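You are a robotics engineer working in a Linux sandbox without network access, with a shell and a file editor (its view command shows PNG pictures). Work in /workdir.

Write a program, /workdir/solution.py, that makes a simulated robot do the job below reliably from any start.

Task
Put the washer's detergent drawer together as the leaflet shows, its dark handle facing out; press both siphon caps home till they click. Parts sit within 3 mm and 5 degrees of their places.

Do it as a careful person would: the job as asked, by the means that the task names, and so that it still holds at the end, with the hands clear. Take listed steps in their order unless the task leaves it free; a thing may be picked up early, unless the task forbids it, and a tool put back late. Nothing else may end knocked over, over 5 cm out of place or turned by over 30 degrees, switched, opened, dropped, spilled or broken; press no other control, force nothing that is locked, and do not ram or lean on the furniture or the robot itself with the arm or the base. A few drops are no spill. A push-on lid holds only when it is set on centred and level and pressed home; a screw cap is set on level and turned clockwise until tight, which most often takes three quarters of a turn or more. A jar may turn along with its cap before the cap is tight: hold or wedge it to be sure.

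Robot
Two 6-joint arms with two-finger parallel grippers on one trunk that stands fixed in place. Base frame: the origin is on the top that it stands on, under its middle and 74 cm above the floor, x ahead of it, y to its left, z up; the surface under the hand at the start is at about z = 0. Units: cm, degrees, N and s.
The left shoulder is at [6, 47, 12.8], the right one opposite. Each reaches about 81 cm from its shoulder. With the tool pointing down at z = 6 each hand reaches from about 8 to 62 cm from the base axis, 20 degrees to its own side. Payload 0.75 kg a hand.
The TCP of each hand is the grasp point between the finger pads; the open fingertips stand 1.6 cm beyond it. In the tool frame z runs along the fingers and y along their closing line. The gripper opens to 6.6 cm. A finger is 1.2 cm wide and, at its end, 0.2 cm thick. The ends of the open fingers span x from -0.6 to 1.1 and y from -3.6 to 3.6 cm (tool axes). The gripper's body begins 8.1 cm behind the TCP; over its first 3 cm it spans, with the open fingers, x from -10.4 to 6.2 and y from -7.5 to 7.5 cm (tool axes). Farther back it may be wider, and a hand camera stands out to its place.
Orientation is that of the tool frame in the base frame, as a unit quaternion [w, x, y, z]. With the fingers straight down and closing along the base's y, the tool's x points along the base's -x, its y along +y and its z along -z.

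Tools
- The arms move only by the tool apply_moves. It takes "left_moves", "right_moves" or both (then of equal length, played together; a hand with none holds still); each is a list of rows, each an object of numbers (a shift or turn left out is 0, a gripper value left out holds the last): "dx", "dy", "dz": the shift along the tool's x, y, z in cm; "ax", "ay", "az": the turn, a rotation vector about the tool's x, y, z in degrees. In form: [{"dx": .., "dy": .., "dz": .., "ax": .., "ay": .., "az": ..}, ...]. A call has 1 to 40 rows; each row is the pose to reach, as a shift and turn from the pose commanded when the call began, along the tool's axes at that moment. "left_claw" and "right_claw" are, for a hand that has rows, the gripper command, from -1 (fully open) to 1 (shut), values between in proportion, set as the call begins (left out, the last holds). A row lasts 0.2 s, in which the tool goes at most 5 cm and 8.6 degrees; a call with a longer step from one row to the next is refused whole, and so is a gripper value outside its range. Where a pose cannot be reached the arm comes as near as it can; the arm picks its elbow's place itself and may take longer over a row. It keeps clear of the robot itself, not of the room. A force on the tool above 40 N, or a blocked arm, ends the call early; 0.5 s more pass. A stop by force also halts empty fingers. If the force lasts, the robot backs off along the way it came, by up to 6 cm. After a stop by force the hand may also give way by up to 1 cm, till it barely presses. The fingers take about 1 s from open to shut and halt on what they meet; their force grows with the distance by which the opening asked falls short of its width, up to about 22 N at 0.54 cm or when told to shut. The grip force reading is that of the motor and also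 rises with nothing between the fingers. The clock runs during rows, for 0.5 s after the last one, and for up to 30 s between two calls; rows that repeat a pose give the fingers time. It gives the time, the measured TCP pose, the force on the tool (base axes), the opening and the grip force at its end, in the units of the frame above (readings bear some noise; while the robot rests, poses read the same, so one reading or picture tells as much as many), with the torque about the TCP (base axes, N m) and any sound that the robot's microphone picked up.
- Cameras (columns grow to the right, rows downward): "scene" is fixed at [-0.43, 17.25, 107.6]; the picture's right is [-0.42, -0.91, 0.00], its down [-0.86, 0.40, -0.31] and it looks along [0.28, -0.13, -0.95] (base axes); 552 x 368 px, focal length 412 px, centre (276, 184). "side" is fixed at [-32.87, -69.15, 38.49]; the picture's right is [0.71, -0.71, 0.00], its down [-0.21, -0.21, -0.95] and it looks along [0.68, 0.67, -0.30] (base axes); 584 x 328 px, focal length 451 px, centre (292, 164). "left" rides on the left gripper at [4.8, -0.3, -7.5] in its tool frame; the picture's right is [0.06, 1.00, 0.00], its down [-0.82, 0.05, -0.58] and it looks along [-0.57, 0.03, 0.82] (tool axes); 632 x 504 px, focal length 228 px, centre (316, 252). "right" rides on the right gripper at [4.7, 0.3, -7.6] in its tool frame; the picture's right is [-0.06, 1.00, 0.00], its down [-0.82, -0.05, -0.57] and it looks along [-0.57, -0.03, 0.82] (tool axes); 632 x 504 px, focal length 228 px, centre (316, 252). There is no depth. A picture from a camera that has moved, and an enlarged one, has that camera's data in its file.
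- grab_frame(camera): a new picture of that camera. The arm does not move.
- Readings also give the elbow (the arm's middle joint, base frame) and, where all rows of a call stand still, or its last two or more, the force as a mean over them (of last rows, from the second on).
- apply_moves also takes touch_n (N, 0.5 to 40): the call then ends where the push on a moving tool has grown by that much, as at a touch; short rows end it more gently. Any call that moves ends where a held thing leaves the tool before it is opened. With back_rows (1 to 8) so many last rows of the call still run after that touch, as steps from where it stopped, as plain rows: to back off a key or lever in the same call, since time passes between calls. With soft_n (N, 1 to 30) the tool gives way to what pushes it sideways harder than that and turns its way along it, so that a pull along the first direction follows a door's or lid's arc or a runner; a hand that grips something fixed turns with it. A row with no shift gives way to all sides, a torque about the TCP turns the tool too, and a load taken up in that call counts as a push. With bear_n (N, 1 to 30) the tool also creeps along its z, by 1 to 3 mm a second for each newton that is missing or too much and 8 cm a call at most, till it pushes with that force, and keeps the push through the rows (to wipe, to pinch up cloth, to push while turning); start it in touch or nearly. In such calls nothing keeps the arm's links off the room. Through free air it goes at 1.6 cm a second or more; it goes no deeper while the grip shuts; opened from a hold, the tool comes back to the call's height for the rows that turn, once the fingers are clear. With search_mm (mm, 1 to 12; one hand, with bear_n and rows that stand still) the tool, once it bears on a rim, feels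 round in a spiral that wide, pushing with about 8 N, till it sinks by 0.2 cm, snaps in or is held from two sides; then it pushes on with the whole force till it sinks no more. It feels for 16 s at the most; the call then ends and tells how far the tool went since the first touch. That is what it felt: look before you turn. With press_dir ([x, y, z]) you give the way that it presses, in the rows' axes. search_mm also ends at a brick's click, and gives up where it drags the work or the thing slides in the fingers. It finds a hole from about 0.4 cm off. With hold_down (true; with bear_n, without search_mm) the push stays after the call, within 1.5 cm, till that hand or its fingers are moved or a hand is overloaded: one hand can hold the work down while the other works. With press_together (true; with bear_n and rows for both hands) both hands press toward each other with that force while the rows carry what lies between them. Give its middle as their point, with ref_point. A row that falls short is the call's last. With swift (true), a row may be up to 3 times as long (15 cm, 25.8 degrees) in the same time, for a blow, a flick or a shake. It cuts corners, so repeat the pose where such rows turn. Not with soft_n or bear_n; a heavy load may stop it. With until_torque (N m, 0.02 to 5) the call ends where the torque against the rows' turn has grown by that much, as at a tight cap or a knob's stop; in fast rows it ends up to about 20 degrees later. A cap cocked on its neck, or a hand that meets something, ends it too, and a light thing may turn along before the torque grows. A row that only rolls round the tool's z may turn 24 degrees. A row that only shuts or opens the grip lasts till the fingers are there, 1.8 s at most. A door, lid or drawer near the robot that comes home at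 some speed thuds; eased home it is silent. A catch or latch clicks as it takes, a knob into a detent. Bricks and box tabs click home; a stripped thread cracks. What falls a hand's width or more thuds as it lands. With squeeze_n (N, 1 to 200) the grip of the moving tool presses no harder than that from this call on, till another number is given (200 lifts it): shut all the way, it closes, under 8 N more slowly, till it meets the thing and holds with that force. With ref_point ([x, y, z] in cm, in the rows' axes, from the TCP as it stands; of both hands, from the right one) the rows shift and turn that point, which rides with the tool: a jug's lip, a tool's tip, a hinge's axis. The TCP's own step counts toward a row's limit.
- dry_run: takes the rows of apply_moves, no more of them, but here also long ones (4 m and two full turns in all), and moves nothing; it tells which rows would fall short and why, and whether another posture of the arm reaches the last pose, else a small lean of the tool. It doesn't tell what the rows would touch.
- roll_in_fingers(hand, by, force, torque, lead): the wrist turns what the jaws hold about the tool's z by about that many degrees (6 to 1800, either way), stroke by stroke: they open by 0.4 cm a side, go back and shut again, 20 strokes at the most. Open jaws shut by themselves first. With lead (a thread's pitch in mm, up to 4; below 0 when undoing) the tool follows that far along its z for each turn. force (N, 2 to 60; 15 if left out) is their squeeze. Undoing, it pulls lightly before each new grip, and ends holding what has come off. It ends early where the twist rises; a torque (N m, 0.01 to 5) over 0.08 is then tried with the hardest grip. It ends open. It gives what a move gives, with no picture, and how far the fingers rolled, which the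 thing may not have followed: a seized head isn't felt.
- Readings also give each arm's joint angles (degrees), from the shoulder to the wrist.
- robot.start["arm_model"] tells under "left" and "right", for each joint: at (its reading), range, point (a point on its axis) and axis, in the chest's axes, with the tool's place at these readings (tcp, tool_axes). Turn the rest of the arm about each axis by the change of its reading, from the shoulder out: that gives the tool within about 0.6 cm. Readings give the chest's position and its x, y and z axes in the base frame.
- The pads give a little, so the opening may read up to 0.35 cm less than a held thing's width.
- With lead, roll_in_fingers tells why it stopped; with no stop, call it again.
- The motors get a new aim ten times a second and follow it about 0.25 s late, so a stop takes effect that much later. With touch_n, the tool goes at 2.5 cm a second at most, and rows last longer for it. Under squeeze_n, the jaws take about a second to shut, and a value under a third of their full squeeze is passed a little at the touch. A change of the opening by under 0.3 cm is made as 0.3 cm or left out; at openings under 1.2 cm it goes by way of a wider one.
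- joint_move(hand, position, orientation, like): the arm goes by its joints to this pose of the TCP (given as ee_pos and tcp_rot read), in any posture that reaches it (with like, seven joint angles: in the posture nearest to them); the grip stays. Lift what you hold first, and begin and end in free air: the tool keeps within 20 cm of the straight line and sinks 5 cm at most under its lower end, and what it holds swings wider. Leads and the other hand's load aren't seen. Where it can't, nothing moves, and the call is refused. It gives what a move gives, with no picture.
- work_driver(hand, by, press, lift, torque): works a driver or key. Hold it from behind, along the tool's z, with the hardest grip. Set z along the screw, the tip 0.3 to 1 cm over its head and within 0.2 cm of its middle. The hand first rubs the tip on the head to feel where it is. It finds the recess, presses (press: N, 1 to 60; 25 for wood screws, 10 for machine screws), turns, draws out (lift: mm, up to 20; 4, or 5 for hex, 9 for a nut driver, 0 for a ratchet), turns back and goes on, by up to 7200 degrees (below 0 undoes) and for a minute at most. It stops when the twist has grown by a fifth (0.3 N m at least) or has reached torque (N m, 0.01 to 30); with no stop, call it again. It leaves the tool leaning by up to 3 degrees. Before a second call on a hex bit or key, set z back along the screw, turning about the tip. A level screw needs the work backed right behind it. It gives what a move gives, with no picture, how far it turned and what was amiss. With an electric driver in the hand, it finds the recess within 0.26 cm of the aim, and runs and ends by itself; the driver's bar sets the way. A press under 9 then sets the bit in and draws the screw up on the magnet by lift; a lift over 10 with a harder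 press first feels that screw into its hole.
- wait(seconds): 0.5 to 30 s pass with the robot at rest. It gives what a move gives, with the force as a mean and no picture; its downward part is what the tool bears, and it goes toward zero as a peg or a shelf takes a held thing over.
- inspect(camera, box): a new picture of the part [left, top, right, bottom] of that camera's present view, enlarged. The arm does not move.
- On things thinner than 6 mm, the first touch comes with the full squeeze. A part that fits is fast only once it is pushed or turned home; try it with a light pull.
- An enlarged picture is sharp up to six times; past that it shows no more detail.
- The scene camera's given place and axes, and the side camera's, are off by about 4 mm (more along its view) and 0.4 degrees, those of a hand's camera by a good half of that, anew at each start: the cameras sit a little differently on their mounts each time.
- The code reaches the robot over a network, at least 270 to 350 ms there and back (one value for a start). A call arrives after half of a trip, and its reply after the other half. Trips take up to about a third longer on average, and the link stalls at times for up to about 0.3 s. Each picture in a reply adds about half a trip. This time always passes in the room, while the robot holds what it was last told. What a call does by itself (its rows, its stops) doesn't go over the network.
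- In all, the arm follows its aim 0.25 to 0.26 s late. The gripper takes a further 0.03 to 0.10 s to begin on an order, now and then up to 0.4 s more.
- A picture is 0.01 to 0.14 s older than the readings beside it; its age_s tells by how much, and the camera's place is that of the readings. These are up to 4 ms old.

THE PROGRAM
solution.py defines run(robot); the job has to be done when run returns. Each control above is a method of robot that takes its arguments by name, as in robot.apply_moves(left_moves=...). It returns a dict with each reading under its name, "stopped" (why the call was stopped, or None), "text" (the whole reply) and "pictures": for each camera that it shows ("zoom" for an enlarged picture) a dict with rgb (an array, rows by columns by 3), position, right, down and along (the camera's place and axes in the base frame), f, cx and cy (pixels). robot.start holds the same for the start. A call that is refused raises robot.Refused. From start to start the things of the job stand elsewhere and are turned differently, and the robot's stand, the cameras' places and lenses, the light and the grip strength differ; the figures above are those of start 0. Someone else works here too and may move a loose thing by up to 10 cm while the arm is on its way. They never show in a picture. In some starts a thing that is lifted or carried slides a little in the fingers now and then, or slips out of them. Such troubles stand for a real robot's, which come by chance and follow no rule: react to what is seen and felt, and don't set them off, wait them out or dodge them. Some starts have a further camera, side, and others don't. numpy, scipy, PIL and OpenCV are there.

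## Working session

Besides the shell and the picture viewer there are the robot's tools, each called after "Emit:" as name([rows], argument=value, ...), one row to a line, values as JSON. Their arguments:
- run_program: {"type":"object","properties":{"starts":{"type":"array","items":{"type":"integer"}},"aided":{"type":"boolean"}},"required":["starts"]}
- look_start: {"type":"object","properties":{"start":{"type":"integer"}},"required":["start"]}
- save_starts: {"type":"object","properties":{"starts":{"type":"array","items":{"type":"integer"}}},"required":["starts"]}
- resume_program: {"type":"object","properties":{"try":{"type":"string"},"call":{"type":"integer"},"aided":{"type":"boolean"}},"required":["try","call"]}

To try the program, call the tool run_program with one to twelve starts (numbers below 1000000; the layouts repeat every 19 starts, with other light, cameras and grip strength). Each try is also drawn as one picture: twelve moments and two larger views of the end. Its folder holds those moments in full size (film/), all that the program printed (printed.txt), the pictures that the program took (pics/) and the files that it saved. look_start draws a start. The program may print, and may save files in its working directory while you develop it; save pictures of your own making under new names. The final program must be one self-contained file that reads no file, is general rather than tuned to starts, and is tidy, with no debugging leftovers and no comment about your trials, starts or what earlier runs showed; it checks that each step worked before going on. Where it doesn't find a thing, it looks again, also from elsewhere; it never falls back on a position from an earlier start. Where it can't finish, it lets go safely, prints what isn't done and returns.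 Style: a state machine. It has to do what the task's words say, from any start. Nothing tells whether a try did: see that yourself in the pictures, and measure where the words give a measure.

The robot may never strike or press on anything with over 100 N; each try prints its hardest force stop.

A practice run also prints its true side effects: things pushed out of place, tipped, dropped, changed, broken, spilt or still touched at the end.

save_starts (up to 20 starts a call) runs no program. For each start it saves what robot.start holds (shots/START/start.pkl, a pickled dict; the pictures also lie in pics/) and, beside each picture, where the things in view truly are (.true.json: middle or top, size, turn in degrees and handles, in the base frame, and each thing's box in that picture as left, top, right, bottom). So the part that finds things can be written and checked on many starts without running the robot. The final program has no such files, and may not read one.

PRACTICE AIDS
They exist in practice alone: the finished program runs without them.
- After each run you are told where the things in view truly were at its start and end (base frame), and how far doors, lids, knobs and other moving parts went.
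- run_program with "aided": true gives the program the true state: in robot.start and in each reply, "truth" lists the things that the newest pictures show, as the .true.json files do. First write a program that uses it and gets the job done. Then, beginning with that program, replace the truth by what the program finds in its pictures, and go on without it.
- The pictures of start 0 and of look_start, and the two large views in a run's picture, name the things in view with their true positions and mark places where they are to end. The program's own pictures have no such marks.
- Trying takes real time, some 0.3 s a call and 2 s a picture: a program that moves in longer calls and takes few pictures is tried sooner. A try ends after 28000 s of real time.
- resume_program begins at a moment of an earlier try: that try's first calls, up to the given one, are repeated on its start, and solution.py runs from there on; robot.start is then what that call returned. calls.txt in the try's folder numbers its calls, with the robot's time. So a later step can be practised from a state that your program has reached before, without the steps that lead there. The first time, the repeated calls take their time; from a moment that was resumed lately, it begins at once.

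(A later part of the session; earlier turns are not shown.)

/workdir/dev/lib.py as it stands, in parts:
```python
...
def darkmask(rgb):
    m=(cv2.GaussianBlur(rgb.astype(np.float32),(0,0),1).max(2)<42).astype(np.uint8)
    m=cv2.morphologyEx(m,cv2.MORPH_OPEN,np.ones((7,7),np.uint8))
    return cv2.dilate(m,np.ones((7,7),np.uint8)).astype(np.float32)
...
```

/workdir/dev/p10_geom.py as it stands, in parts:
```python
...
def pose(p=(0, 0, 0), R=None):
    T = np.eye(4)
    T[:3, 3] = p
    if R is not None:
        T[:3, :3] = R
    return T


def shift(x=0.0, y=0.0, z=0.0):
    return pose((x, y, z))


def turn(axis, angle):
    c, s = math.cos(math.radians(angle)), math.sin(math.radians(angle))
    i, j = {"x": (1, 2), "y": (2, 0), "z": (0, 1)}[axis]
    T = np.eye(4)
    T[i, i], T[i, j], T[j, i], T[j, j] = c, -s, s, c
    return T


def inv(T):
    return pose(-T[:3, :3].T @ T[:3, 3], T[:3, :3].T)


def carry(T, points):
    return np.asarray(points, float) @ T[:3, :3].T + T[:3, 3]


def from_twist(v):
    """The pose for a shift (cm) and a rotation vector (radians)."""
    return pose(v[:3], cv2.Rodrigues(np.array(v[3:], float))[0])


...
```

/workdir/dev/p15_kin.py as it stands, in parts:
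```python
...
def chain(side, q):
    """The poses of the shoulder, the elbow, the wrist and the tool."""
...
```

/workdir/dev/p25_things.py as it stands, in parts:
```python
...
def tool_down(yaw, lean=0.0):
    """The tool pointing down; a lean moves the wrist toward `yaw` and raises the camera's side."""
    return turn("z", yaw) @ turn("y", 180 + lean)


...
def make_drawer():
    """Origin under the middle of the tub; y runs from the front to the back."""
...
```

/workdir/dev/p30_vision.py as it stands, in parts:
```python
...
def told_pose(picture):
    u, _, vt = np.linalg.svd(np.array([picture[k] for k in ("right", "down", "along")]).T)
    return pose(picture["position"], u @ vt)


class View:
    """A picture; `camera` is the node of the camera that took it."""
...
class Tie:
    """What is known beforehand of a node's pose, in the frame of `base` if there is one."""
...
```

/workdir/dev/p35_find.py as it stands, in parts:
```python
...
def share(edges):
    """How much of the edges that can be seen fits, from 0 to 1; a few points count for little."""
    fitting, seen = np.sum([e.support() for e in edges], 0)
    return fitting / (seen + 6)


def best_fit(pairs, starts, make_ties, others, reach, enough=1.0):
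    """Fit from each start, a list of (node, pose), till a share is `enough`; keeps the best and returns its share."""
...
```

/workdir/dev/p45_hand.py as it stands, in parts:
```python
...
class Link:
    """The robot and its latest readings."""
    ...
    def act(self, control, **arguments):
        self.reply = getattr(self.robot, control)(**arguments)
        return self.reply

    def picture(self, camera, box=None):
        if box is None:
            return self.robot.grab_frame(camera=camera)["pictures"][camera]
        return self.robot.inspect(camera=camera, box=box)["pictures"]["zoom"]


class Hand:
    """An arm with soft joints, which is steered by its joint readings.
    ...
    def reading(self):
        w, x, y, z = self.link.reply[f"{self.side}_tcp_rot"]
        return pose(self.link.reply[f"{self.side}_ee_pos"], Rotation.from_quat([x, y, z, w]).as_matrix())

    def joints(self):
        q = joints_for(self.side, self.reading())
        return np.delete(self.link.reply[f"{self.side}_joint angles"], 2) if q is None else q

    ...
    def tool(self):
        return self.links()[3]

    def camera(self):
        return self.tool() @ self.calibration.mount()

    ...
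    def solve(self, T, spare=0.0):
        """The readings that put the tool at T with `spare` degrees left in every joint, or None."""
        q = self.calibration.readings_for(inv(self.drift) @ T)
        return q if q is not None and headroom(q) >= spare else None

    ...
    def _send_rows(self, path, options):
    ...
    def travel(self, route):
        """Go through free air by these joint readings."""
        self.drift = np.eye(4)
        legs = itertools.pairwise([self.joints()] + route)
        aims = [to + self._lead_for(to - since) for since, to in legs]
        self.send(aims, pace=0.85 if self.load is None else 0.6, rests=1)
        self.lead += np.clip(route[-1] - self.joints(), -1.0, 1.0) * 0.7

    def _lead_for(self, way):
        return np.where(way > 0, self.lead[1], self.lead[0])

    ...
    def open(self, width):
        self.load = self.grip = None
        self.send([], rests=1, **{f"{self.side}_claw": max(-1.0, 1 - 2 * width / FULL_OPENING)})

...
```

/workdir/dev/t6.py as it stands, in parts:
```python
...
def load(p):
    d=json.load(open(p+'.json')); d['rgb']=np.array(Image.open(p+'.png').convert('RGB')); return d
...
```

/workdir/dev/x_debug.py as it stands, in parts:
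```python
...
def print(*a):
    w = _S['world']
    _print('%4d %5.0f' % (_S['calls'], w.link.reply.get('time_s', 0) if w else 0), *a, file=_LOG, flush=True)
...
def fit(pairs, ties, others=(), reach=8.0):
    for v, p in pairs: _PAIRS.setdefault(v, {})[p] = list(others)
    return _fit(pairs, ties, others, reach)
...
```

View /workdir/tmp/a.png

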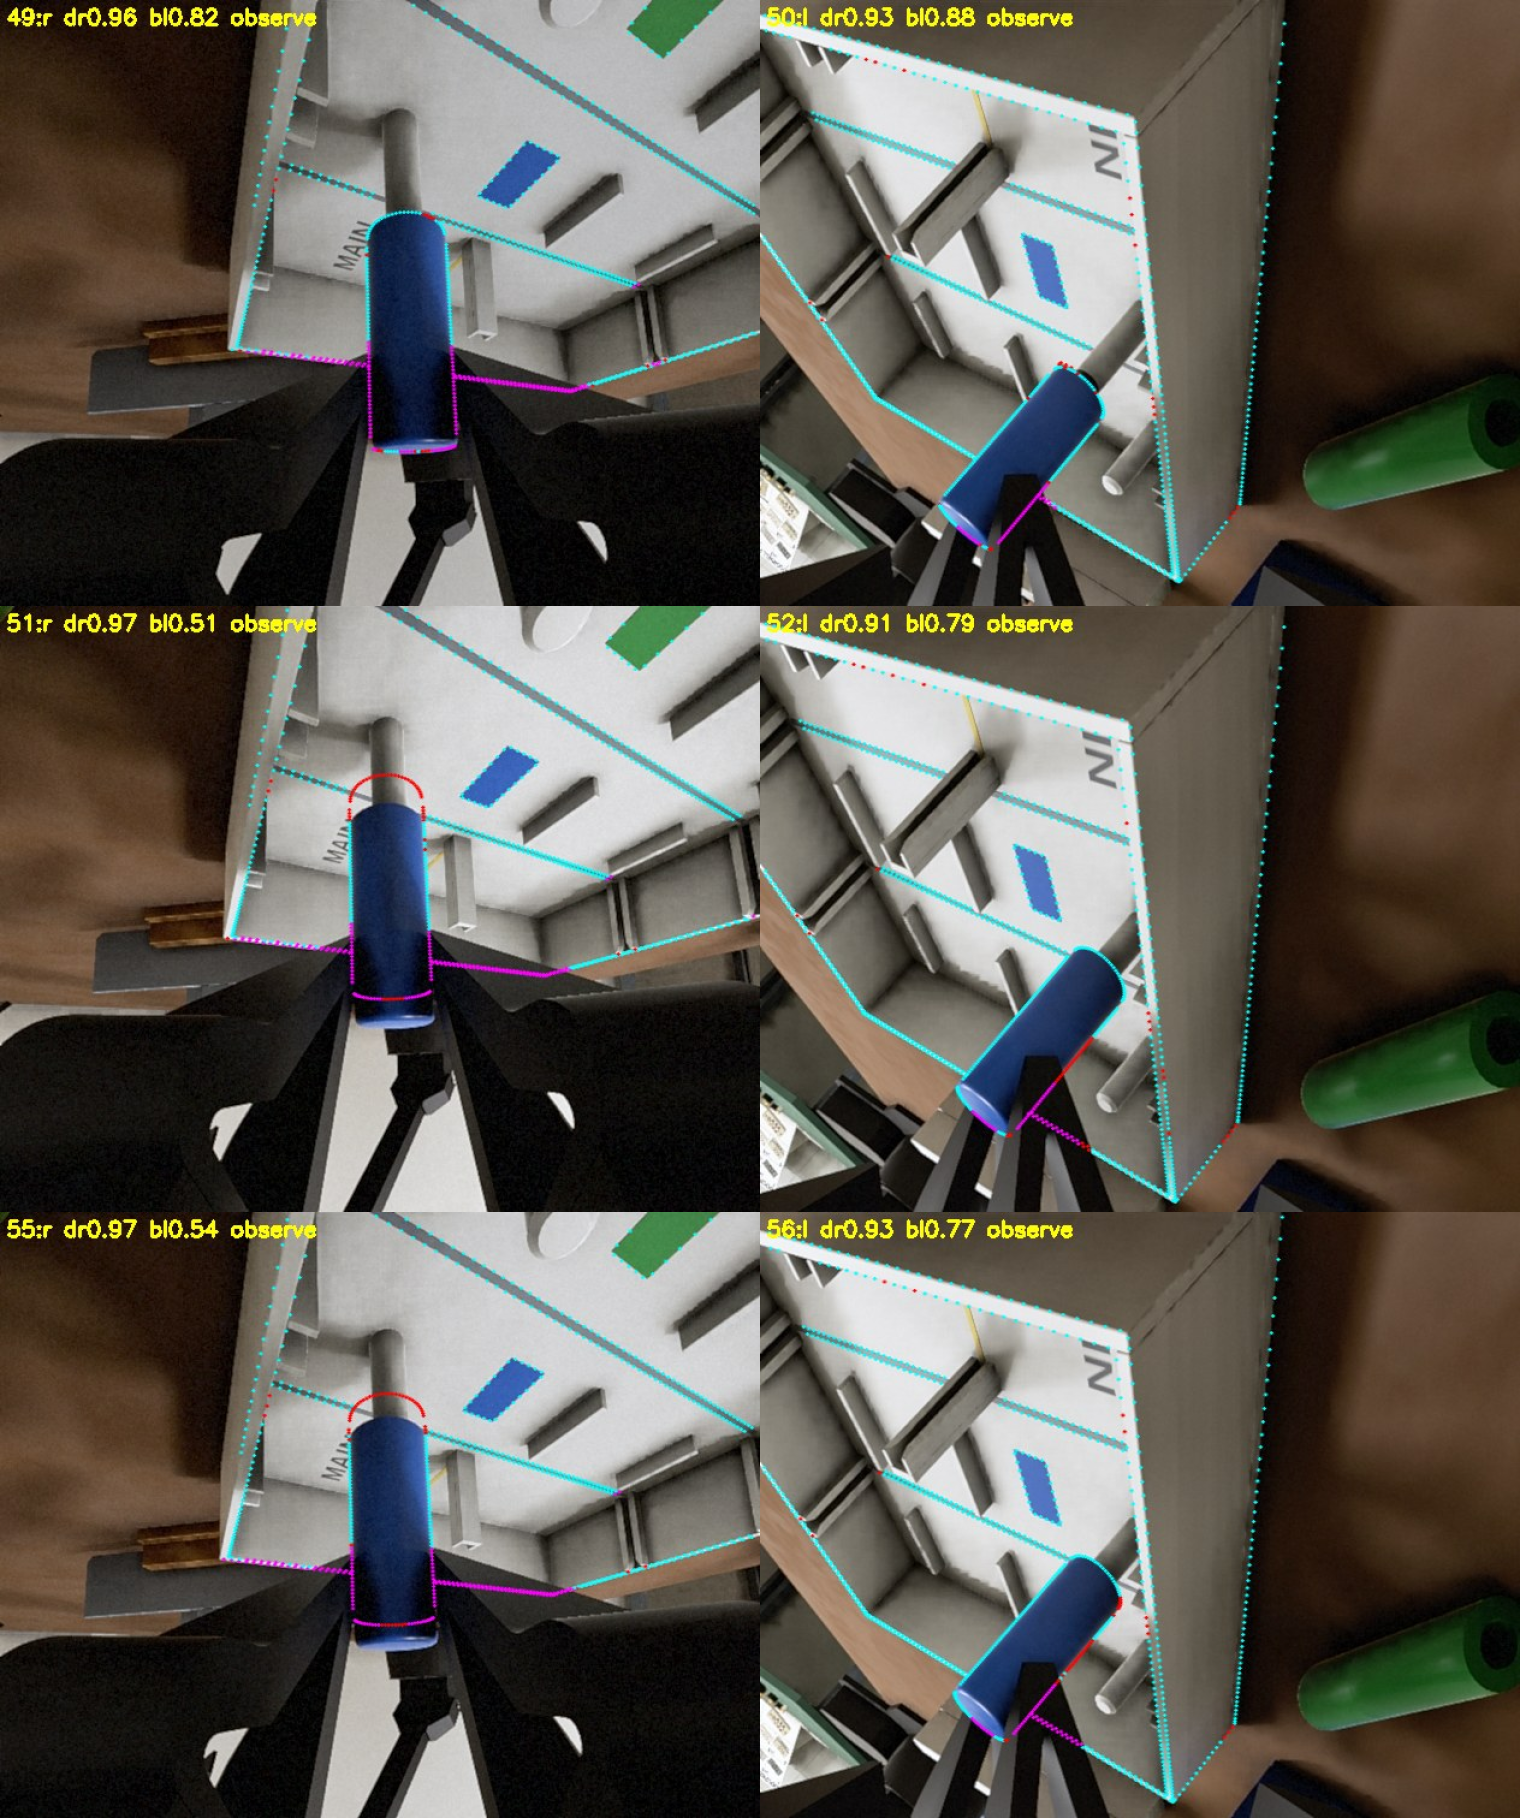

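```bash
cd /workdir && cat dev/build.py dev/lib.py | head -60; cat > dev/x_repeat.py <<'E'
np.set_printoptions(precision=2, suppress=True, linewidth=200)
def run(robot):
    link = Link(robot); hand = Hand(link, 'right')
    out = open('log.txt', 'w')
    for T in (pose((36, -25, 14)) @ tool_down(200, 35), pose((22, -8, 14)) @ tool_down(-40, 0) , pose((45, -12, 14)) @ tool_down(230, 20)):
        q = hand.solve(T)
        if q is None: print('no', file=out); continue
        hand.travel([q])
        way = hand.solve(shift(z=-1) @ T) - q
        sign = np.where(way >= 0, 1.0, -1.0)
        print('pose', q, 'way', way, file=out)
        err = lambda: carry(hand.tool(), [0, 0, 4]) - carry(T, [0, 0, 4])
        for name in ('fast', 'slow', 'degauss'):
            off = hand._lead_for(sign) if name != 'degauss' else hand.lead.mean(0)
            for k in range(6):
                back = sign * (2.4 * hand.SLACK + 0.35) + 0.5 * way
                if name == 'fast': path = [q + off - back] * 3 + [q + off] * 3
                if name == 'slow': path = [q + off - back] * 3 + [q + off - back * t for t in (0.6, 0.4, 0.25, 0.15, 0.07, 0, 0, 0)]
                if name == 'degauss': path = [q + off + sign * (hand.SLACK * a + 0.1 * a) * (-1) ** i for i, a in enumerate(np.linspace(2.0, 0.4, 10)) for _ in range(2)] + [q + off] * 2
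                hand._send_rows(path, {})
                e, dq = err(), hand.joints() - q
                text = '%s %s dq %s' % (name, e, dq)
                if k == 5:
                    link.act('wait', seconds=1.5); text += ' later %s' % err()
                    hand._send_rows([q + off + way * t for t in (0.2, 0.4, 0.6, 0.8, 1, 1, 1)], {}); text += ' down %s' % err()
                print(text, file=out)
                off = off - dq * (1.0 if k == 0 else 0.6)
    out.close()
E
python dev/build.py dev/x_repeat.py
```

```text
"""build.py [extra files]: concatenates dev/p*.py (and extras) into solution.py"""
import glob,sys
parts=[open(f).read().strip('\n') for f in sorted(glob.glob('dev/p[0-9][0-9]_*.py'))+sys.argv[1:]]
open('solution.py','w').write('\n\n\n'.join(parts)+'\n')
compile(open('solution.py').read(),'solution.py','exec')
print(sum(p.count('\n')+3 for p in parts),'lines')
import glob,os,pickle,sys,json,time
from PIL import Image,ImageDraw
_d=os.path.dirname(os.path.abspath(__file__))
for _f in sorted(glob.glob(_d+'/p[0-9][0-9]_*.py')):
    exec(compile(open(_f).read(),_f,'exec'))
if os.path.exists('tmp/a.png'): os.remove('tmp/a.png')
np.set_printoptions(precision=2,suppress=True,linewidth=170)
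def draw(view,edges,k=2,text='',crop=None):
    im=cv2.resize(view.rgb.clip(0,255).astype(np.uint8),None,fx=k,fy=k,interpolation=cv2.INTER_CUBIC)
    for e in edges:
        if e.view is not view or not len(e.p): continue
        u=view.pixels(carry(e.part.T,e.p))
        if hasattr(e,'found'):
            ok=((np.abs(e.misfit()[0])<2*e.sharpness()[:,None])*e.weight).max(1)>0.2; op=e.open
        else: ok=op=np.ones(len(u),bool)
        for q,o,v in zip(u,ok,op):
            cv2.circle(im,tuple(np.round(((q+.5)*k-.5)*16).astype(int)),16,(0,255,255) if o else (255,0,0) if v else (255,0,255),-1,cv2.LINE_AA,4)
    if crop is not None: im=np.ascontiguousarray(im[int(crop[1]*k):int(crop[3]*k),int(crop[0]*k):int(crop[2]*k)])
    if text: cv2.putText(im,text,(5,20),0,0.6,(255,255,0),2)
    return im
def sheet(ims,cols,out='tmp/a.png',w=None):
    if w: ims=[cv2.resize(i,(w,int(i.shape[0]*w/i.shape[1])),interpolation=cv2.INTER_AREA) for i in ims]
    h=max(i.shape[0] for i in ims); w=max(i.shape[1] for i in ims); rows=(len(ims)+cols-1)//cols
    W=np.zeros((h*rows,w*cols,3),np.uint8)
    for j,i in enumerate(ims): W[j//cols*h:j//cols*h+i.shape[0],j%cols*w:j%cols*w+i.shape[1]]=i
    Image.fromarray(W).save(out)
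def wire(view,T,boxes,im,k,col=(255,0,0)):
    for b in boxes:
        c=np.array([[b[i,0],b[j,1],b[l,2]] for i in (0,1) for j in (0,1) for l in (0,1)])
        u=((view.pixels(carry(T,c))+.5)*k-.5)*16
        for i in range(8):
            for m in (1,2,4):
                if not i&m: cv2.line(im,tuple(u[i].astype(int)),tuple(u[i|m].astype(int)),col,1,cv2.LINE_AA,4)
def darkmask(rgb):
    m=(cv2.GaussianBlur(rgb.astype(np.float32),(0,0),1).max(2)<42).astype(np.uint8)
    m=cv2.morphologyEx(m,cv2.MORPH_OPEN,np.ones((7,7),np.uint8))
    return cv2.dilate(m,np.ones((7,7),np.uint8)).astype(np.float32)
def rect(view,T,o,ea,eb,ra,rb,k=120,text='',grid=0.5):
    a=np.arange(ra[0],ra[1],1/k); b=np.arange(rb[1],rb[0],-1/k)
    P=np.array(o,float)+a[None,:,None]*np.array(ea)+b[:,None,None]*np.array(eb)
    u=view.pixels(carry(T,P)).astype(np.float32)
    im=cv2.remap(view.rgb,u,None,cv2.INTER_CUBIC).clip(0,255)
    im=(im*min(4,245/np.percentile(im.max(2),99.5))).clip(0,255).astype(np.uint8)
    ov=im.copy()
    for x in np.arange(np.ceil(ra[0]/grid)*grid,ra[1],grid):
        c=int(round((x-ra[0])*k)); cv2.line(ov,(c,0),(c,im.shape[0]),(255,0,0),1); cv2.putText(im,f'{x:g}',(c+2,im.shape[0]-5),0,0.45,(255,0,255),1)
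    for y in np.arange(np.ceil(rb[0]/grid)*grid,rb[1],grid):
        c=int(round((rb[1]-y)*k)); cv2.line(ov,(0,c),(im.shape[1],c),(255,0,0),1); cv2.putText(im,f'{y:g}',(2,c-2),0,0.45,(255,0,255),1)
    im=cv2.addWeighted(im,.7,ov,.3,0)
    cv2.putText(im,text,(40,20),0,0.6,(0,255,255),2)
    return im
def tri(obs,T):
    A=np.zeros((3,3));b=np.zeros(3)
    for v,u in obs:
1779 lines
```

Emit:
run_program(starts=[6,12])

```text
start 6: the program ran to its end; ended at 167 s after 50 calls; force stops 0; side effects: none; picture: runs/018_start6/film.png
truly, at the start (base frame, cm): detergent drawer body middle [29.7, 2.8, 2.2], turned -88.0 degrees; divider wall middle [34.3, 27.2, 3.7], turned -52.0 degrees; divider wall middle [39.9, 20.1, 3.7], turned -52.0 degrees; liquid gate middle [37.1, 23.6, 3.7], turned -52.0 degrees; softener insert middle [47.0, -7.4, 2.9], turned 86.0 degrees; bleach insert middle [43.8, -20.6, 2.9], turned 45.0 degrees; drawer fascia middle [29.1, -18.6, 3.0], turned 7.0 degrees; blue siphon cap middle [22.2, -8.7, 1.0], turned -131.0 degrees; green siphon cap middle [47.1, 4.4, 1.1], turned -124.0 degrees; slotted holder middle [37.1, 23.6, 1.1], turned -52.0 degrees; leaflet middle [63.7, 5.2, 13.3], turned -90.0 degrees
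truly, at the end (base frame, cm): detergent drawer body middle [29.7, 2.8, 2.2], turned -88.0 degrees; divider wall middle [34.3, 27.2, 3.7], turned -52.0 degrees; divider wall middle [39.9, 20.1, 3.7], turned -52.0 degrees; liquid gate middle [37.1, 23.6, 3.7], turned -52.0 degrees; softener insert middle [47.0, -7.4, 2.9], turned 86.0 degrees; bleach insert middle [43.8, -20.6, 2.9], turned 45.0 degrees; drawer fascia middle [29.1, -18.6, 3.0], turned 7.0 degrees; blue siphon cap middle [22.2, -8.7, 1.0], turned -131.0 degrees; green siphon cap middle [47.1, 4.4, 1.1], turned -124.0 degrees; slotted holder middle [37.1, 23.6, 1.1], turned -52.0 degrees; leaflet middle [63.7, 5.2, 13.3], turned -90.0 degrees

start 12: the program ran to its end; ended at 170 s after 50 calls; force stops 0; side effects: none; picture: runs/018_start12/film.png
truly, at the start (base frame, cm): detergent drawer body middle [33.3, 3.0, 2.2], turned -95.0 degrees; divider wall middle [27.2, 25.7, 3.7], turned -86.0 degrees; divider wall middle [27.9, 16.7, 3.7], turned -86.0 degrees; liquid gate middle [27.5, 21.2, 3.7], turned -86.0 degrees; softener insert middle [48.1, -23.3, 2.9], turned -109.0 degrees; bleach insert middle [31.1, -16.2, 2.9], turned -180.0 degrees; drawer fascia middle [13.2, -13.3, 3.0], turned 10.0 degrees; blue siphon cap middle [42.6, -11.9, 1.1], turned -10.0 degrees; green siphon cap middle [31.2, -27.6, 1.1], turned 158.0 degrees; slotted holder middle [27.5, 21.2, 1.1], turned -86.0 degrees; leaflet middle [61.4, 7.9, 13.3], turned -83.0 degrees
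truly, at the end (base frame, cm): detergent drawer body middle [33.3, 3.0, 2.2], turned -95.0 degrees; divider wall middle [27.2, 25.7, 3.7], turned -86.0 degrees; divider wall middle [27.9, 16.7, 3.7], turned -86.0 degrees; liquid gate middle [27.5, 21.2, 3.7], turned -86.0 degrees; softener insert middle [48.1, -23.3, 2.9], turned -109.0 degrees; bleach insert middle [31.1, -16.2, 2.9], turned -180.0 degrees; drawer fascia middle [13.2, -13.3, 3.0], turned 10.0 degrees; blue siphon cap middle [42.6, -11.9, 1.1], turned -10.0 degrees; green siphon cap middle [31.2, -27.6, 1.1], turned 158.0 degrees; slotted holder middle [27.5, 21.2, 1.1], turned -86.0 degrees; leaflet middle [61.4, 7.9, 13.3], turned -83.0 degrees
```

```bash
cd /workdir && for s in 6 12; do sed -E 's/-0\./-./g; s/([ [])0\./\1./g; s/ +/ /g' runs/018_start$s/log.txt; done
```

```text
pose [ 43.24 -12.53 128.22 -23.94 33.9 -140.38] way [ . .95 1.2 -1.39 -1.96 1.65]
fast [-.23 . -.24] dq [ .34 .02 .37 -.32 .01 .93]
fast [-.08 .07 .08] dq [ .19 -.22 .17 -.21 -.16 .06]
fast [ .12 -.01 .06] dq [-.14 .2 -.42 .24 .36 -.32]
fast [-.13 -.07 -.01] dq [-.02 -.24 .17 .32 .1 -.56]
fast [-. -. .29] dq [ .11 -.28 -.29 .01 .54 .1 ]
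fast [ .09 .19 -.01] dq [ .2 .28 -.14 -.47 -.25 .66] later [ .01 .16 -.1 ] down [ .06 .2 -1.09]
slow [-.09 .16 -.14] dq [ .31 .24 -.02 -.17 -.03 .29]
slow [ .01 -.01 -.03] dq [-.16 -.04 .12 .29 -.26 -.23]
slow [ .02 .01 -.04] dq [ .19 .04 .16 -.73 -.19 1.06]
slow [ .06 -.04 .16] dq [-.04 -.05 -.3 .07 .42 -.15]
slow [-.06 .02 .01] dq [ .08 -.14 .16 -.09 -.13 .12]
slow [-.11 . -.09] dq [-.22 . -.04 1.14 .11 -1.19] later [-.12 -.03 -.14] down [-.01 .04 -1.04]
degauss [-.1 .18 -.18] dq [ .46 .35 -.04 -.52 .06 1.18]
degauss [ .21 -.24 .11] dq [-.76 -.19 . .77 -.26 -1.44]
degauss [-.17 -.1 .02] dq [-.02 -.23 -.03 .63 .54 -.86]
degauss [-.05 .07 .1 ] dq [ .22 -.12 -.02 -.21 .1 .52]
degauss [ .2 -.16 -.03] dq [-.3 .09 .08 -.39 -.28 .23]
degauss [-.02 .11 -.2 ] dq [-.12 .21 .19 .45 -.59 -.43] later [-.01 .1 -.19] down [ .16 .14 -.23]
pose [ 67.69 13.58 89.03 -. 77.39 107.69] way [ . .45 1.32 -. -1.77 . ]
fast [-.13 .04 -.06] dq [ .38 -. .12 -.35 -.13 .59]
fast [-.03 .11 -.08] dq [ .03 .29 -.26 .11 .09 -.01]
fast [-.03 .02 .08] dq [ .04 -.29 .26 .01 -.31 .17]
fast [ .09 -.18 .16] dq [-.21 -.31 .14 . .18 -.58]
fast [ .04 .2 -.07] dq [-.01 .41 -.46 .12 .05 .09]
fast [ .06 .01 -.2 ] dq [-.07 .14 .18 . -.33 -.08] later [ .03 -.01 -.26] down [ .04 -. -1.02]
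slow [ .03 .08 -.1 ] dq [ .07 .29 -.22 -.12 .04 .08]
slow [ .07 -.07 .14] dq [-.13 -.4 .29 .01 -.24 . ]
slow [-.02 .02 . ] dq [ .1 .11 -.16 -.12 .16 .36]
slow [-.04 .06 -.04] dq [ .21 .17 -.17 -.24 .1 .03]
slow [ .06 -.09 -.11] dq [-.19 -.06 .3 .12 -.23 -.34]
slow [-.06 .04 .07] dq [ .03 .08 -.26 .11 .29 -.01] later [-.09 -.02 -.01] down [-.11 -.01 -.94]
degauss [ .05 -.02 -.12] dq [-.07 .32 -.22 -.01 .25 .17]
degauss [ .09 .02 -.15] dq [ .02 -.02 .33 -.23 -.54 .06]
degauss [-.09 .11 .05] dq [ .18 .2 -.38 -. .3 .16]
degauss [-.06 .11 -.19] dq [ .07 .41 -.21 .11 .04 -.07]
degauss [-.04 -.07 .08] dq [ .01 -.18 .11 . .08 . ]
degauss [ .05 -.1 -.04] dq [-.05 -.13 .27 -.12 -.14 -.04] later [ .05 -.11 -.02] down [ .1 .07 -.44]
no
pose [ 43.24 -12.53 128.22 -23.94 33.9 -140.38] way [ . .95 1.2 -1.39 -1.96 1.65]
fast [-.02 -.02 -.19] dq [-.16 .2 .07 .41 -.15 -.65]
fast [.01 .05 .15] dq [ .21 -.1 -.11 -.44 .18 .64]
fast [-.04 .16 -.08] dq [ .19 .29 -.23 .17 .16 .26]
fast [-.04 -.07 .05] dq [ .05 -.21 .15 -.25 .06 .4 ]
fast [ .06 -.06 -.13] dq [-.12 .12 .18 -.25 -.33 -.13]
fast [ .06 -.06 .1 ] dq [-.18 -.19 .09 .04 -.18 -.23] later [-. -.07 -.08] down [-.06 .01 -.91]
slow [-.12 -.02 -.16] dq [ .06 -.13 .55 -.24 -.57 .46]
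slow [.03 .01 .01] dq [-.06 .1 -.21 .24 .2 -.19]
slow [.06 .03 .01] dq [-.18 .11 -.18 .46 -.01 -.56]
slow [ .01 -.01 -.03] dq [-. .13 -.16 .08 .22 -.13]
slow [-.02 -. .04] dq [ .05 -.04 -.07 .01 .18 -.29]
slow [.04 .08 .01] dq [ .06 .26 -.4 .21 .39 .14] later [-.01 .05 -.07] down [-.02 .08 -1.01]
degauss [-.02 -.16 -.08] dq [-.28 -.11 .23 .31 -.12 -.5 ]
degauss [-.01 .17 -.12] dq [ .29 .39 -.21 -.26 .09 .68]
degauss [-.12 .05 -. ] dq [ .05 -.13 .09 .4 -.03 -.28]
degauss [. .02 .01] dq [-.01 -.05 .08 -.02 -.17 -.01]
degauss [.07 .03 .01] dq [ .08 .21 -.25 -.23 .23 .39]
degauss [-.08 -.02 -.02] dq [-.08 -.12 .12 .4 -.04 -.52] later [-.05 -.02 .02] down [ .16 .13 -.25]
pose [ 67.69 13.58 89.03 -. 77.39 107.69] way [ . .45 1.32 -. -1.77 . ]
fast [.09 .15 .02] dq [ .1 .22 -.36 -.23 .01 .49]
fast [ .06 -.14 -.15] dq [-.34 .06 .2 .34 -.02 -.79]
fast [.11 .02 .01] dq [-.06 .02 -.05 -.11 -.09 -.27]
fast [-.23 -.1 -.12] dq [ .43 -.29 .65 -.35 -.37 .39]
fast [ .01 -.03 -.03] dq [-.09 -.02 .09 .12 -.06 .23]
fast [-.01 .07 .04] dq [-.09 .1 -.22 .23 .13 -.16] later [-.05 .01 -.06] down [-.05 .14 -.95]
slow [ .12 .04 -.14] dq [ .06 .21 -.02 -.35 -.2 .02]
slow [-.07 .07 -.01] dq [ .12 .08 -.09 . .01 .36]
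slow [.04 .1 .04] dq [-.07 .2 -.36 .12 .17 .04]
slow [ .01 -.07 -.02] dq [-.12 -.1 .18 .12 -.08 -.16]
slow [ .03 -. -.07] dq [-.04 .05 .06 . -.11 -.16]
slow [-.08 .01 -. ] dq [ .11 -.04 .06 . -.02 .24] later [-.09 -.04 -.06] down [-.12 .01 -.88]
degauss [ .08 -.05 -.2 ] dq [ .01 .23 .07 -.24 -.07 .3 ]
degauss [.03 .09 .01] dq [-.05 .08 -.14 .12 -.05 -.09]
degauss [-.05 -.1 -.32] dq [ .02 .29 .22 -.02 -.04 -.09]
degauss [ .01 -.04 .16] dq [-.04 -.32 .15 .01 -.06 -.27]
degauss [ .05 -.03 -.03] dq [-.08 -. .06 . -.06 -.31]
degauss [.01 .08 .13] dq [ .03 .09 -.39 . .29 .01] later [-. .08 .14] down [ .08 .32 -.3 ]
no
```

```bash
cd /workdir && cat > dev/x_repeat.py <<'E'
np.set_printoptions(precision=2, suppress=True, linewidth=200)
def run(robot):
    link = Link(robot); hand = Hand(link, 'right')
    out = open('log.txt', 'w')
    T = pose((30, -8, 20)) @ tool_down(-40, 10)
    q = hand.solve(T)
    hand.travel([q])
    way = hand.solve(shift(z=-1) @ T) - q
    sign = np.where(way >= 0, 1.0, -1.0)
    off = hand._lead_for(sign)
    for k in range(14):
        back = sign * (2.4 * hand.SLACK + 0.35) + 0.5 * way
        path = [q + off - back] * 3 + [q + off - back * t for t in (0.6, 0.4, 0.25, 0.15, 0.07, 0, 0, 0)]
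        if k >= 10: path = [q + off] * 2
        hand._send_rows(path, {})
        ja = np.delete(link.reply['right_joint angles'], 2)
        pic = link.picture('right')
        np.savez('p%02d.npz' % k, rgb=pic['rgb'], told=told_pose(pic), read=hand.reading(), ja=ja, q=q, f=pic['f'])
        print('ik', hand.joints() - q, 'ja', ja - q, 'pos', hand.reading()[:3, 3] - T[:3, 3], 'fk', chain('right', ja)[3][:3, 3] - T[:3, 3], file=out)
    print(link.reply['text'], file=out)
    out.close()
E
python dev/build.py dev/x_repeat.py
```

```text
1772 lines
```

Emit:
run_program(starts=[6])

```text
start 6: the program ran to its end; ended at 44 s after 29 calls; force stops 0; side effects: none; picture: runs/019_start6/film.png
truly, at the start (base frame, cm): detergent drawer body middle [29.7, 2.8, 2.2], turned -88.0 degrees; divider wall middle [34.3, 27.2, 3.7], turned -52.0 degrees; divider wall middle [39.9, 20.1, 3.7], turned -52.0 degrees; liquid gate middle [37.1, 23.6, 3.7], turned -52.0 degrees; softener insert middle [47.0, -7.4, 2.9], turned 86.0 degrees; bleach insert middle [43.8, -20.6, 2.9], turned 45.0 degrees; drawer fascia middle [29.1, -18.6, 3.0], turned 7.0 degrees; blue siphon cap middle [22.2, -8.7, 1.0], turned -131.0 degrees; green siphon cap middle [47.1, 4.4, 1.1], turned -124.0 degrees; slotted holder middle [37.1, 23.6, 1.1], turned -52.0 degrees; leaflet middle [63.7, 5.2, 13.3], turned -90.0 degrees
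truly, at the end (base frame, cm): detergent drawer body middle [29.7, 2.8, 2.2], turned -88.0 degrees; divider wall middle [34.3, 27.2, 3.7], turned -52.0 degrees; divider wall middle [39.9, 20.1, 3.7], turned -52.0 degrees; liquid gate middle [37.1, 23.6, 3.7], turned -52.0 degrees; softener insert middle [47.0, -7.4, 2.9], turned 86.0 degrees; bleach insert middle [43.8, -20.6, 2.9], turned 45.0 degrees; drawer fascia middle [29.1, -18.6, 3.0], turned 7.0 degrees; blue siphon cap middle [22.2, -8.7, 1.0], turned -131.0 degrees; green siphon cap middle [47.1, 4.4, 1.1], turned -124.0 degrees; slotted holder middle [37.1, 23.6, 1.1], turned -52.0 degrees; leaflet middle [63.7, 5.2, 13.3], turned -90.0 degrees
```

```bash
cd /workdir && sed -E 's/-0\./-./g; s/([ [])0\./\1./g; s/ +/ /g' runs/019_start6/log.txt | cut -c1-600; cat > dev/t21.py <<'E'
from lib import *
fs=sorted(glob.glob('runs/019_start6/p??.npz')); dr=make_drawer()
c=np.array([29.7,2.8,0]); dr.T=pose(c)@turn('z',-88)@shift(y=1.05)
cam=None; T0=None
for f in fs:
    d=np.load(f); T=d['told']
    v=View(dict(rgb=d['rgb'],f=float(d['f']),cx=316,cy=252,position=T[:3,3],right=T[:3,0],down=T[:3,1],along=T[:3,2]))
    v.blind=darkmask(v.rgb)
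    if cam is None:
        rng=np.random.default_rng(0)
        q,_=best_fit([(v,dr)],[[(v.camera,T@from_twist(rng.normal(size=6)*(1,1,1,.04,.04,.04)))] for _ in range(30)],lambda:[Tie(v.camera,2,5)],[dr],20,0.85)
        cam=v.camera.T
    v.camera.T=cam
    e,_=fit([(v,dr)],[Tie(v.camera,2,5)],[dr],6)
    mount=inv(d['read'])@T
    if T0 is None: T0=(v.camera.T@inv(mount),d['read'],T@inv(mount),chain('right',d['ja'])[3]); m0=mount
    print('%.2f'%share(e),'seen',(v.camera.T@inv(m0))[:3,3]-T0[0][:3,3],'read',d['read'][:3,3]-T0[1][:3,3],'told',(T@inv(m0))[:3,3]-T0[2][:3,3],'fk',chain('right',d['ja'])[3][:3,3]-T0[3][:3,3])
E
python dev/t21.py | sed -E 's/-0\./-./g; s/([ [])0\./\1./g; s/ +/ /g'
```

```text
ik [ .28 -.16 .78 .24 -.61 .1 ] ja [ .35 -.16 .86 .23 -.78 .05] pos [-.3 .11 -.27] fk [-.32 .16 -.31]
ik [ .16 -.16 .69 .24 -.52 .26] ja [ .15 -.06 .66 .23 -.58 .25] pos [-.22 .06 -.22] fk [-.18 .09 -.29]
ik [ .22 -.11 .5 .12 -.39 -.07] ja [ .25 -.06 .46 .23 -.48 -.05] pos [-.21 .08 -.17] fk [-.23 .15 -.18]
ik [ .16 -.23 .73 .12 -.51 .1 ] ja [ .15 -.16 .66 .23 -.58 .05] pos [-.2 .01 -.19] fk [-.18 .08 -.21]
ik [ .09 -.22 .63 .27 -.51 .3 ] ja [ .15 -.16 .56 .23 -.58 .35] pos [-.17 .04 -.14] fk [-.16 .1 -.15]
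ik [ .27 -.25 .97 .12 -.72 -.08] ja [ .25 -.16 .86 .23 -.78 -.15] pos [-.28 .05 -.3 ] fk [-.25 .12 -.31]
ik [ .19 -.28 .72 .19 -.66 .02] ja [ .15 -.26 .66 .23 -.78 -.05] pos [-.21 .08 -.14] fk [-.15 .12 -.13]
ik [ .39 -.12 .64 .15 -.69 .43] ja [ .35 -.06 .56 .23 -.78 .35] pos [-.3 .2 -.23] fk [-.25 .25 -.23]
ik [ .1 -.05 .81 .35 -.69 .01] ja [ .15 -.06 .86 .33 -.78 .05] pos [-.19 .08 -.36] fk [-.2 .11 -.38]
ik [ .23 -.09 .76 .12 -.69 .15] ja [ .25 -.06 .76 .13 -.78 .05] pos [-.21 .1 -.32] fk [-.2 .14 -.34]
ik [ .26 -.01 .76 .1 -.65 .06] ja [ .25 -.06 .76 .13 -.78 .05] pos [-.22 .1 -.38] fk [-.2 .14 -.34]
ik [ .28 -.07 .86 .1 -.7 .08] ja [ .25 .04 .86 .23 -.78 .05] pos [-.25 .09 -.39] fk [-.24 .14 -.47]
ik [ .3 -.07 .96 .09 -.81 .19] ja [ .25 .04 .86 .23 -.78 .05] pos [-.26 .1 -.44] fk [-.24 .14 -.47]
ik [ .29 -.09 1.06 .09 -.89 .16] ja [ .25 .04 .96 .23 -.88 .05] pos [-.26 .09 -.48] fk [-.24 .14 -.52]
time_s: 43.8
left_ee_pos: [32.87, 13.32, 25.67]
left_tcp_rot: [-.006, .0, 1.0, .005]
left_ft_force: [.0, 1.0, .3]
left_mean force: [.08, .12, -.12]
left_wrist_torque: [.0, -.01, .01]
left_opening: 6.59
left_finger_force: .0
left_joint angles: [51.4, 15.9, .0, 63.3, .2, 101.7, 51.3]
left_elbow: [14.7, 36.1, 40.02]
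right_ee_pos: [29.74, -7.91, 19.52]
right_tcp_rot: [-.083, .341, .936, .029]
right_ft_force: [-.1, -.6, .7]
right_mean force: [-.01, -.76, 1.02]
right_wrist_torque: [-.09, .05, .0]
right_opening: 6.59
right_finger_force: .1
right_joint angles: [54.3, 19.0, .0, 71.1, 10.2, 89.3, 94.2]
right_elbow: [15.02, -34.51, 39.19]
right joints allow a turn about the tool's z of: [80.0, -270.0]
chest position: [.01, .02, 12.81]
chest axes: [[1.0, .0, .0], [.0, 1.0, .0], [.0, .0, 1.0]]
0.99 seen [. . .] read [. . .] told [. . .] fk [. . .]
0.98 seen [ .09 -.04 .07] read [ .08 -.05 .05] told [ .08 -.06 .06] fk [ .14 -.07 .03]
0.99 seen [ .08 -.02 .14] read [ .09 -.03 .1 ] told [ .05 -.05 .14] fk [ .09 -.01 .13]
0.98 seen [ .12 -.08 .09] read [ .1 -.1 .08] told [ .09 -.1 .1 ] fk [ .14 -.08 .1 ]
0.98 seen [ .14 -.05 .14] read [ .13 -.07 .13] told [ .13 -.07 .14] fk [ .16 -.06 .16]
0.98 seen [ .07 -.04 .01] read [ .02 -.06 -.03] told [ .05 -.08 . ] fk [ .07 -.04 . ]
0.98 seen [ .12 -.02 .16] read [ .09 -.03 .13] told [ .1 -.07 .13] fk [ .17 -.04 .19]
0.98 seen [.03 .09 .07] read [. .09 .04] told [.01 .05 .06] fk [.07 .09 .08]
0.98 seen [ .11 -.02 -.04] read [ .11 -.03 -.09] told [ .11 -.06 -.05] fk [ .12 -.05 -.07]
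0.99 seen [ .09 -.02 -.02] read [ .09 -.01 -.05] told [ .09 -.02 -.03] fk [ .12 -.02 -.03]
0.98 seen [ .08 -.01 -.06] read [ .08 -.01 -.11] told [ .08 -.03 -.08] fk [ .12 -.02 -.03]
0.98 seen [ .07 -.01 -.1 ] read [ .05 -.02 -.12] told [ .05 -.03 -.11] fk [ .08 -.02 -.16]
0.98 seen [ .06 . -.14] read [ .04 -.01 -.17] told [ .05 -.02 -.15] fk [ .08 -.02 -.16]
0.98 seen [ .05 -. -.19] read [ .04 -.02 -.21] told [ .03 -.03 -.19] fk [ .08 -.02 -.21]
```

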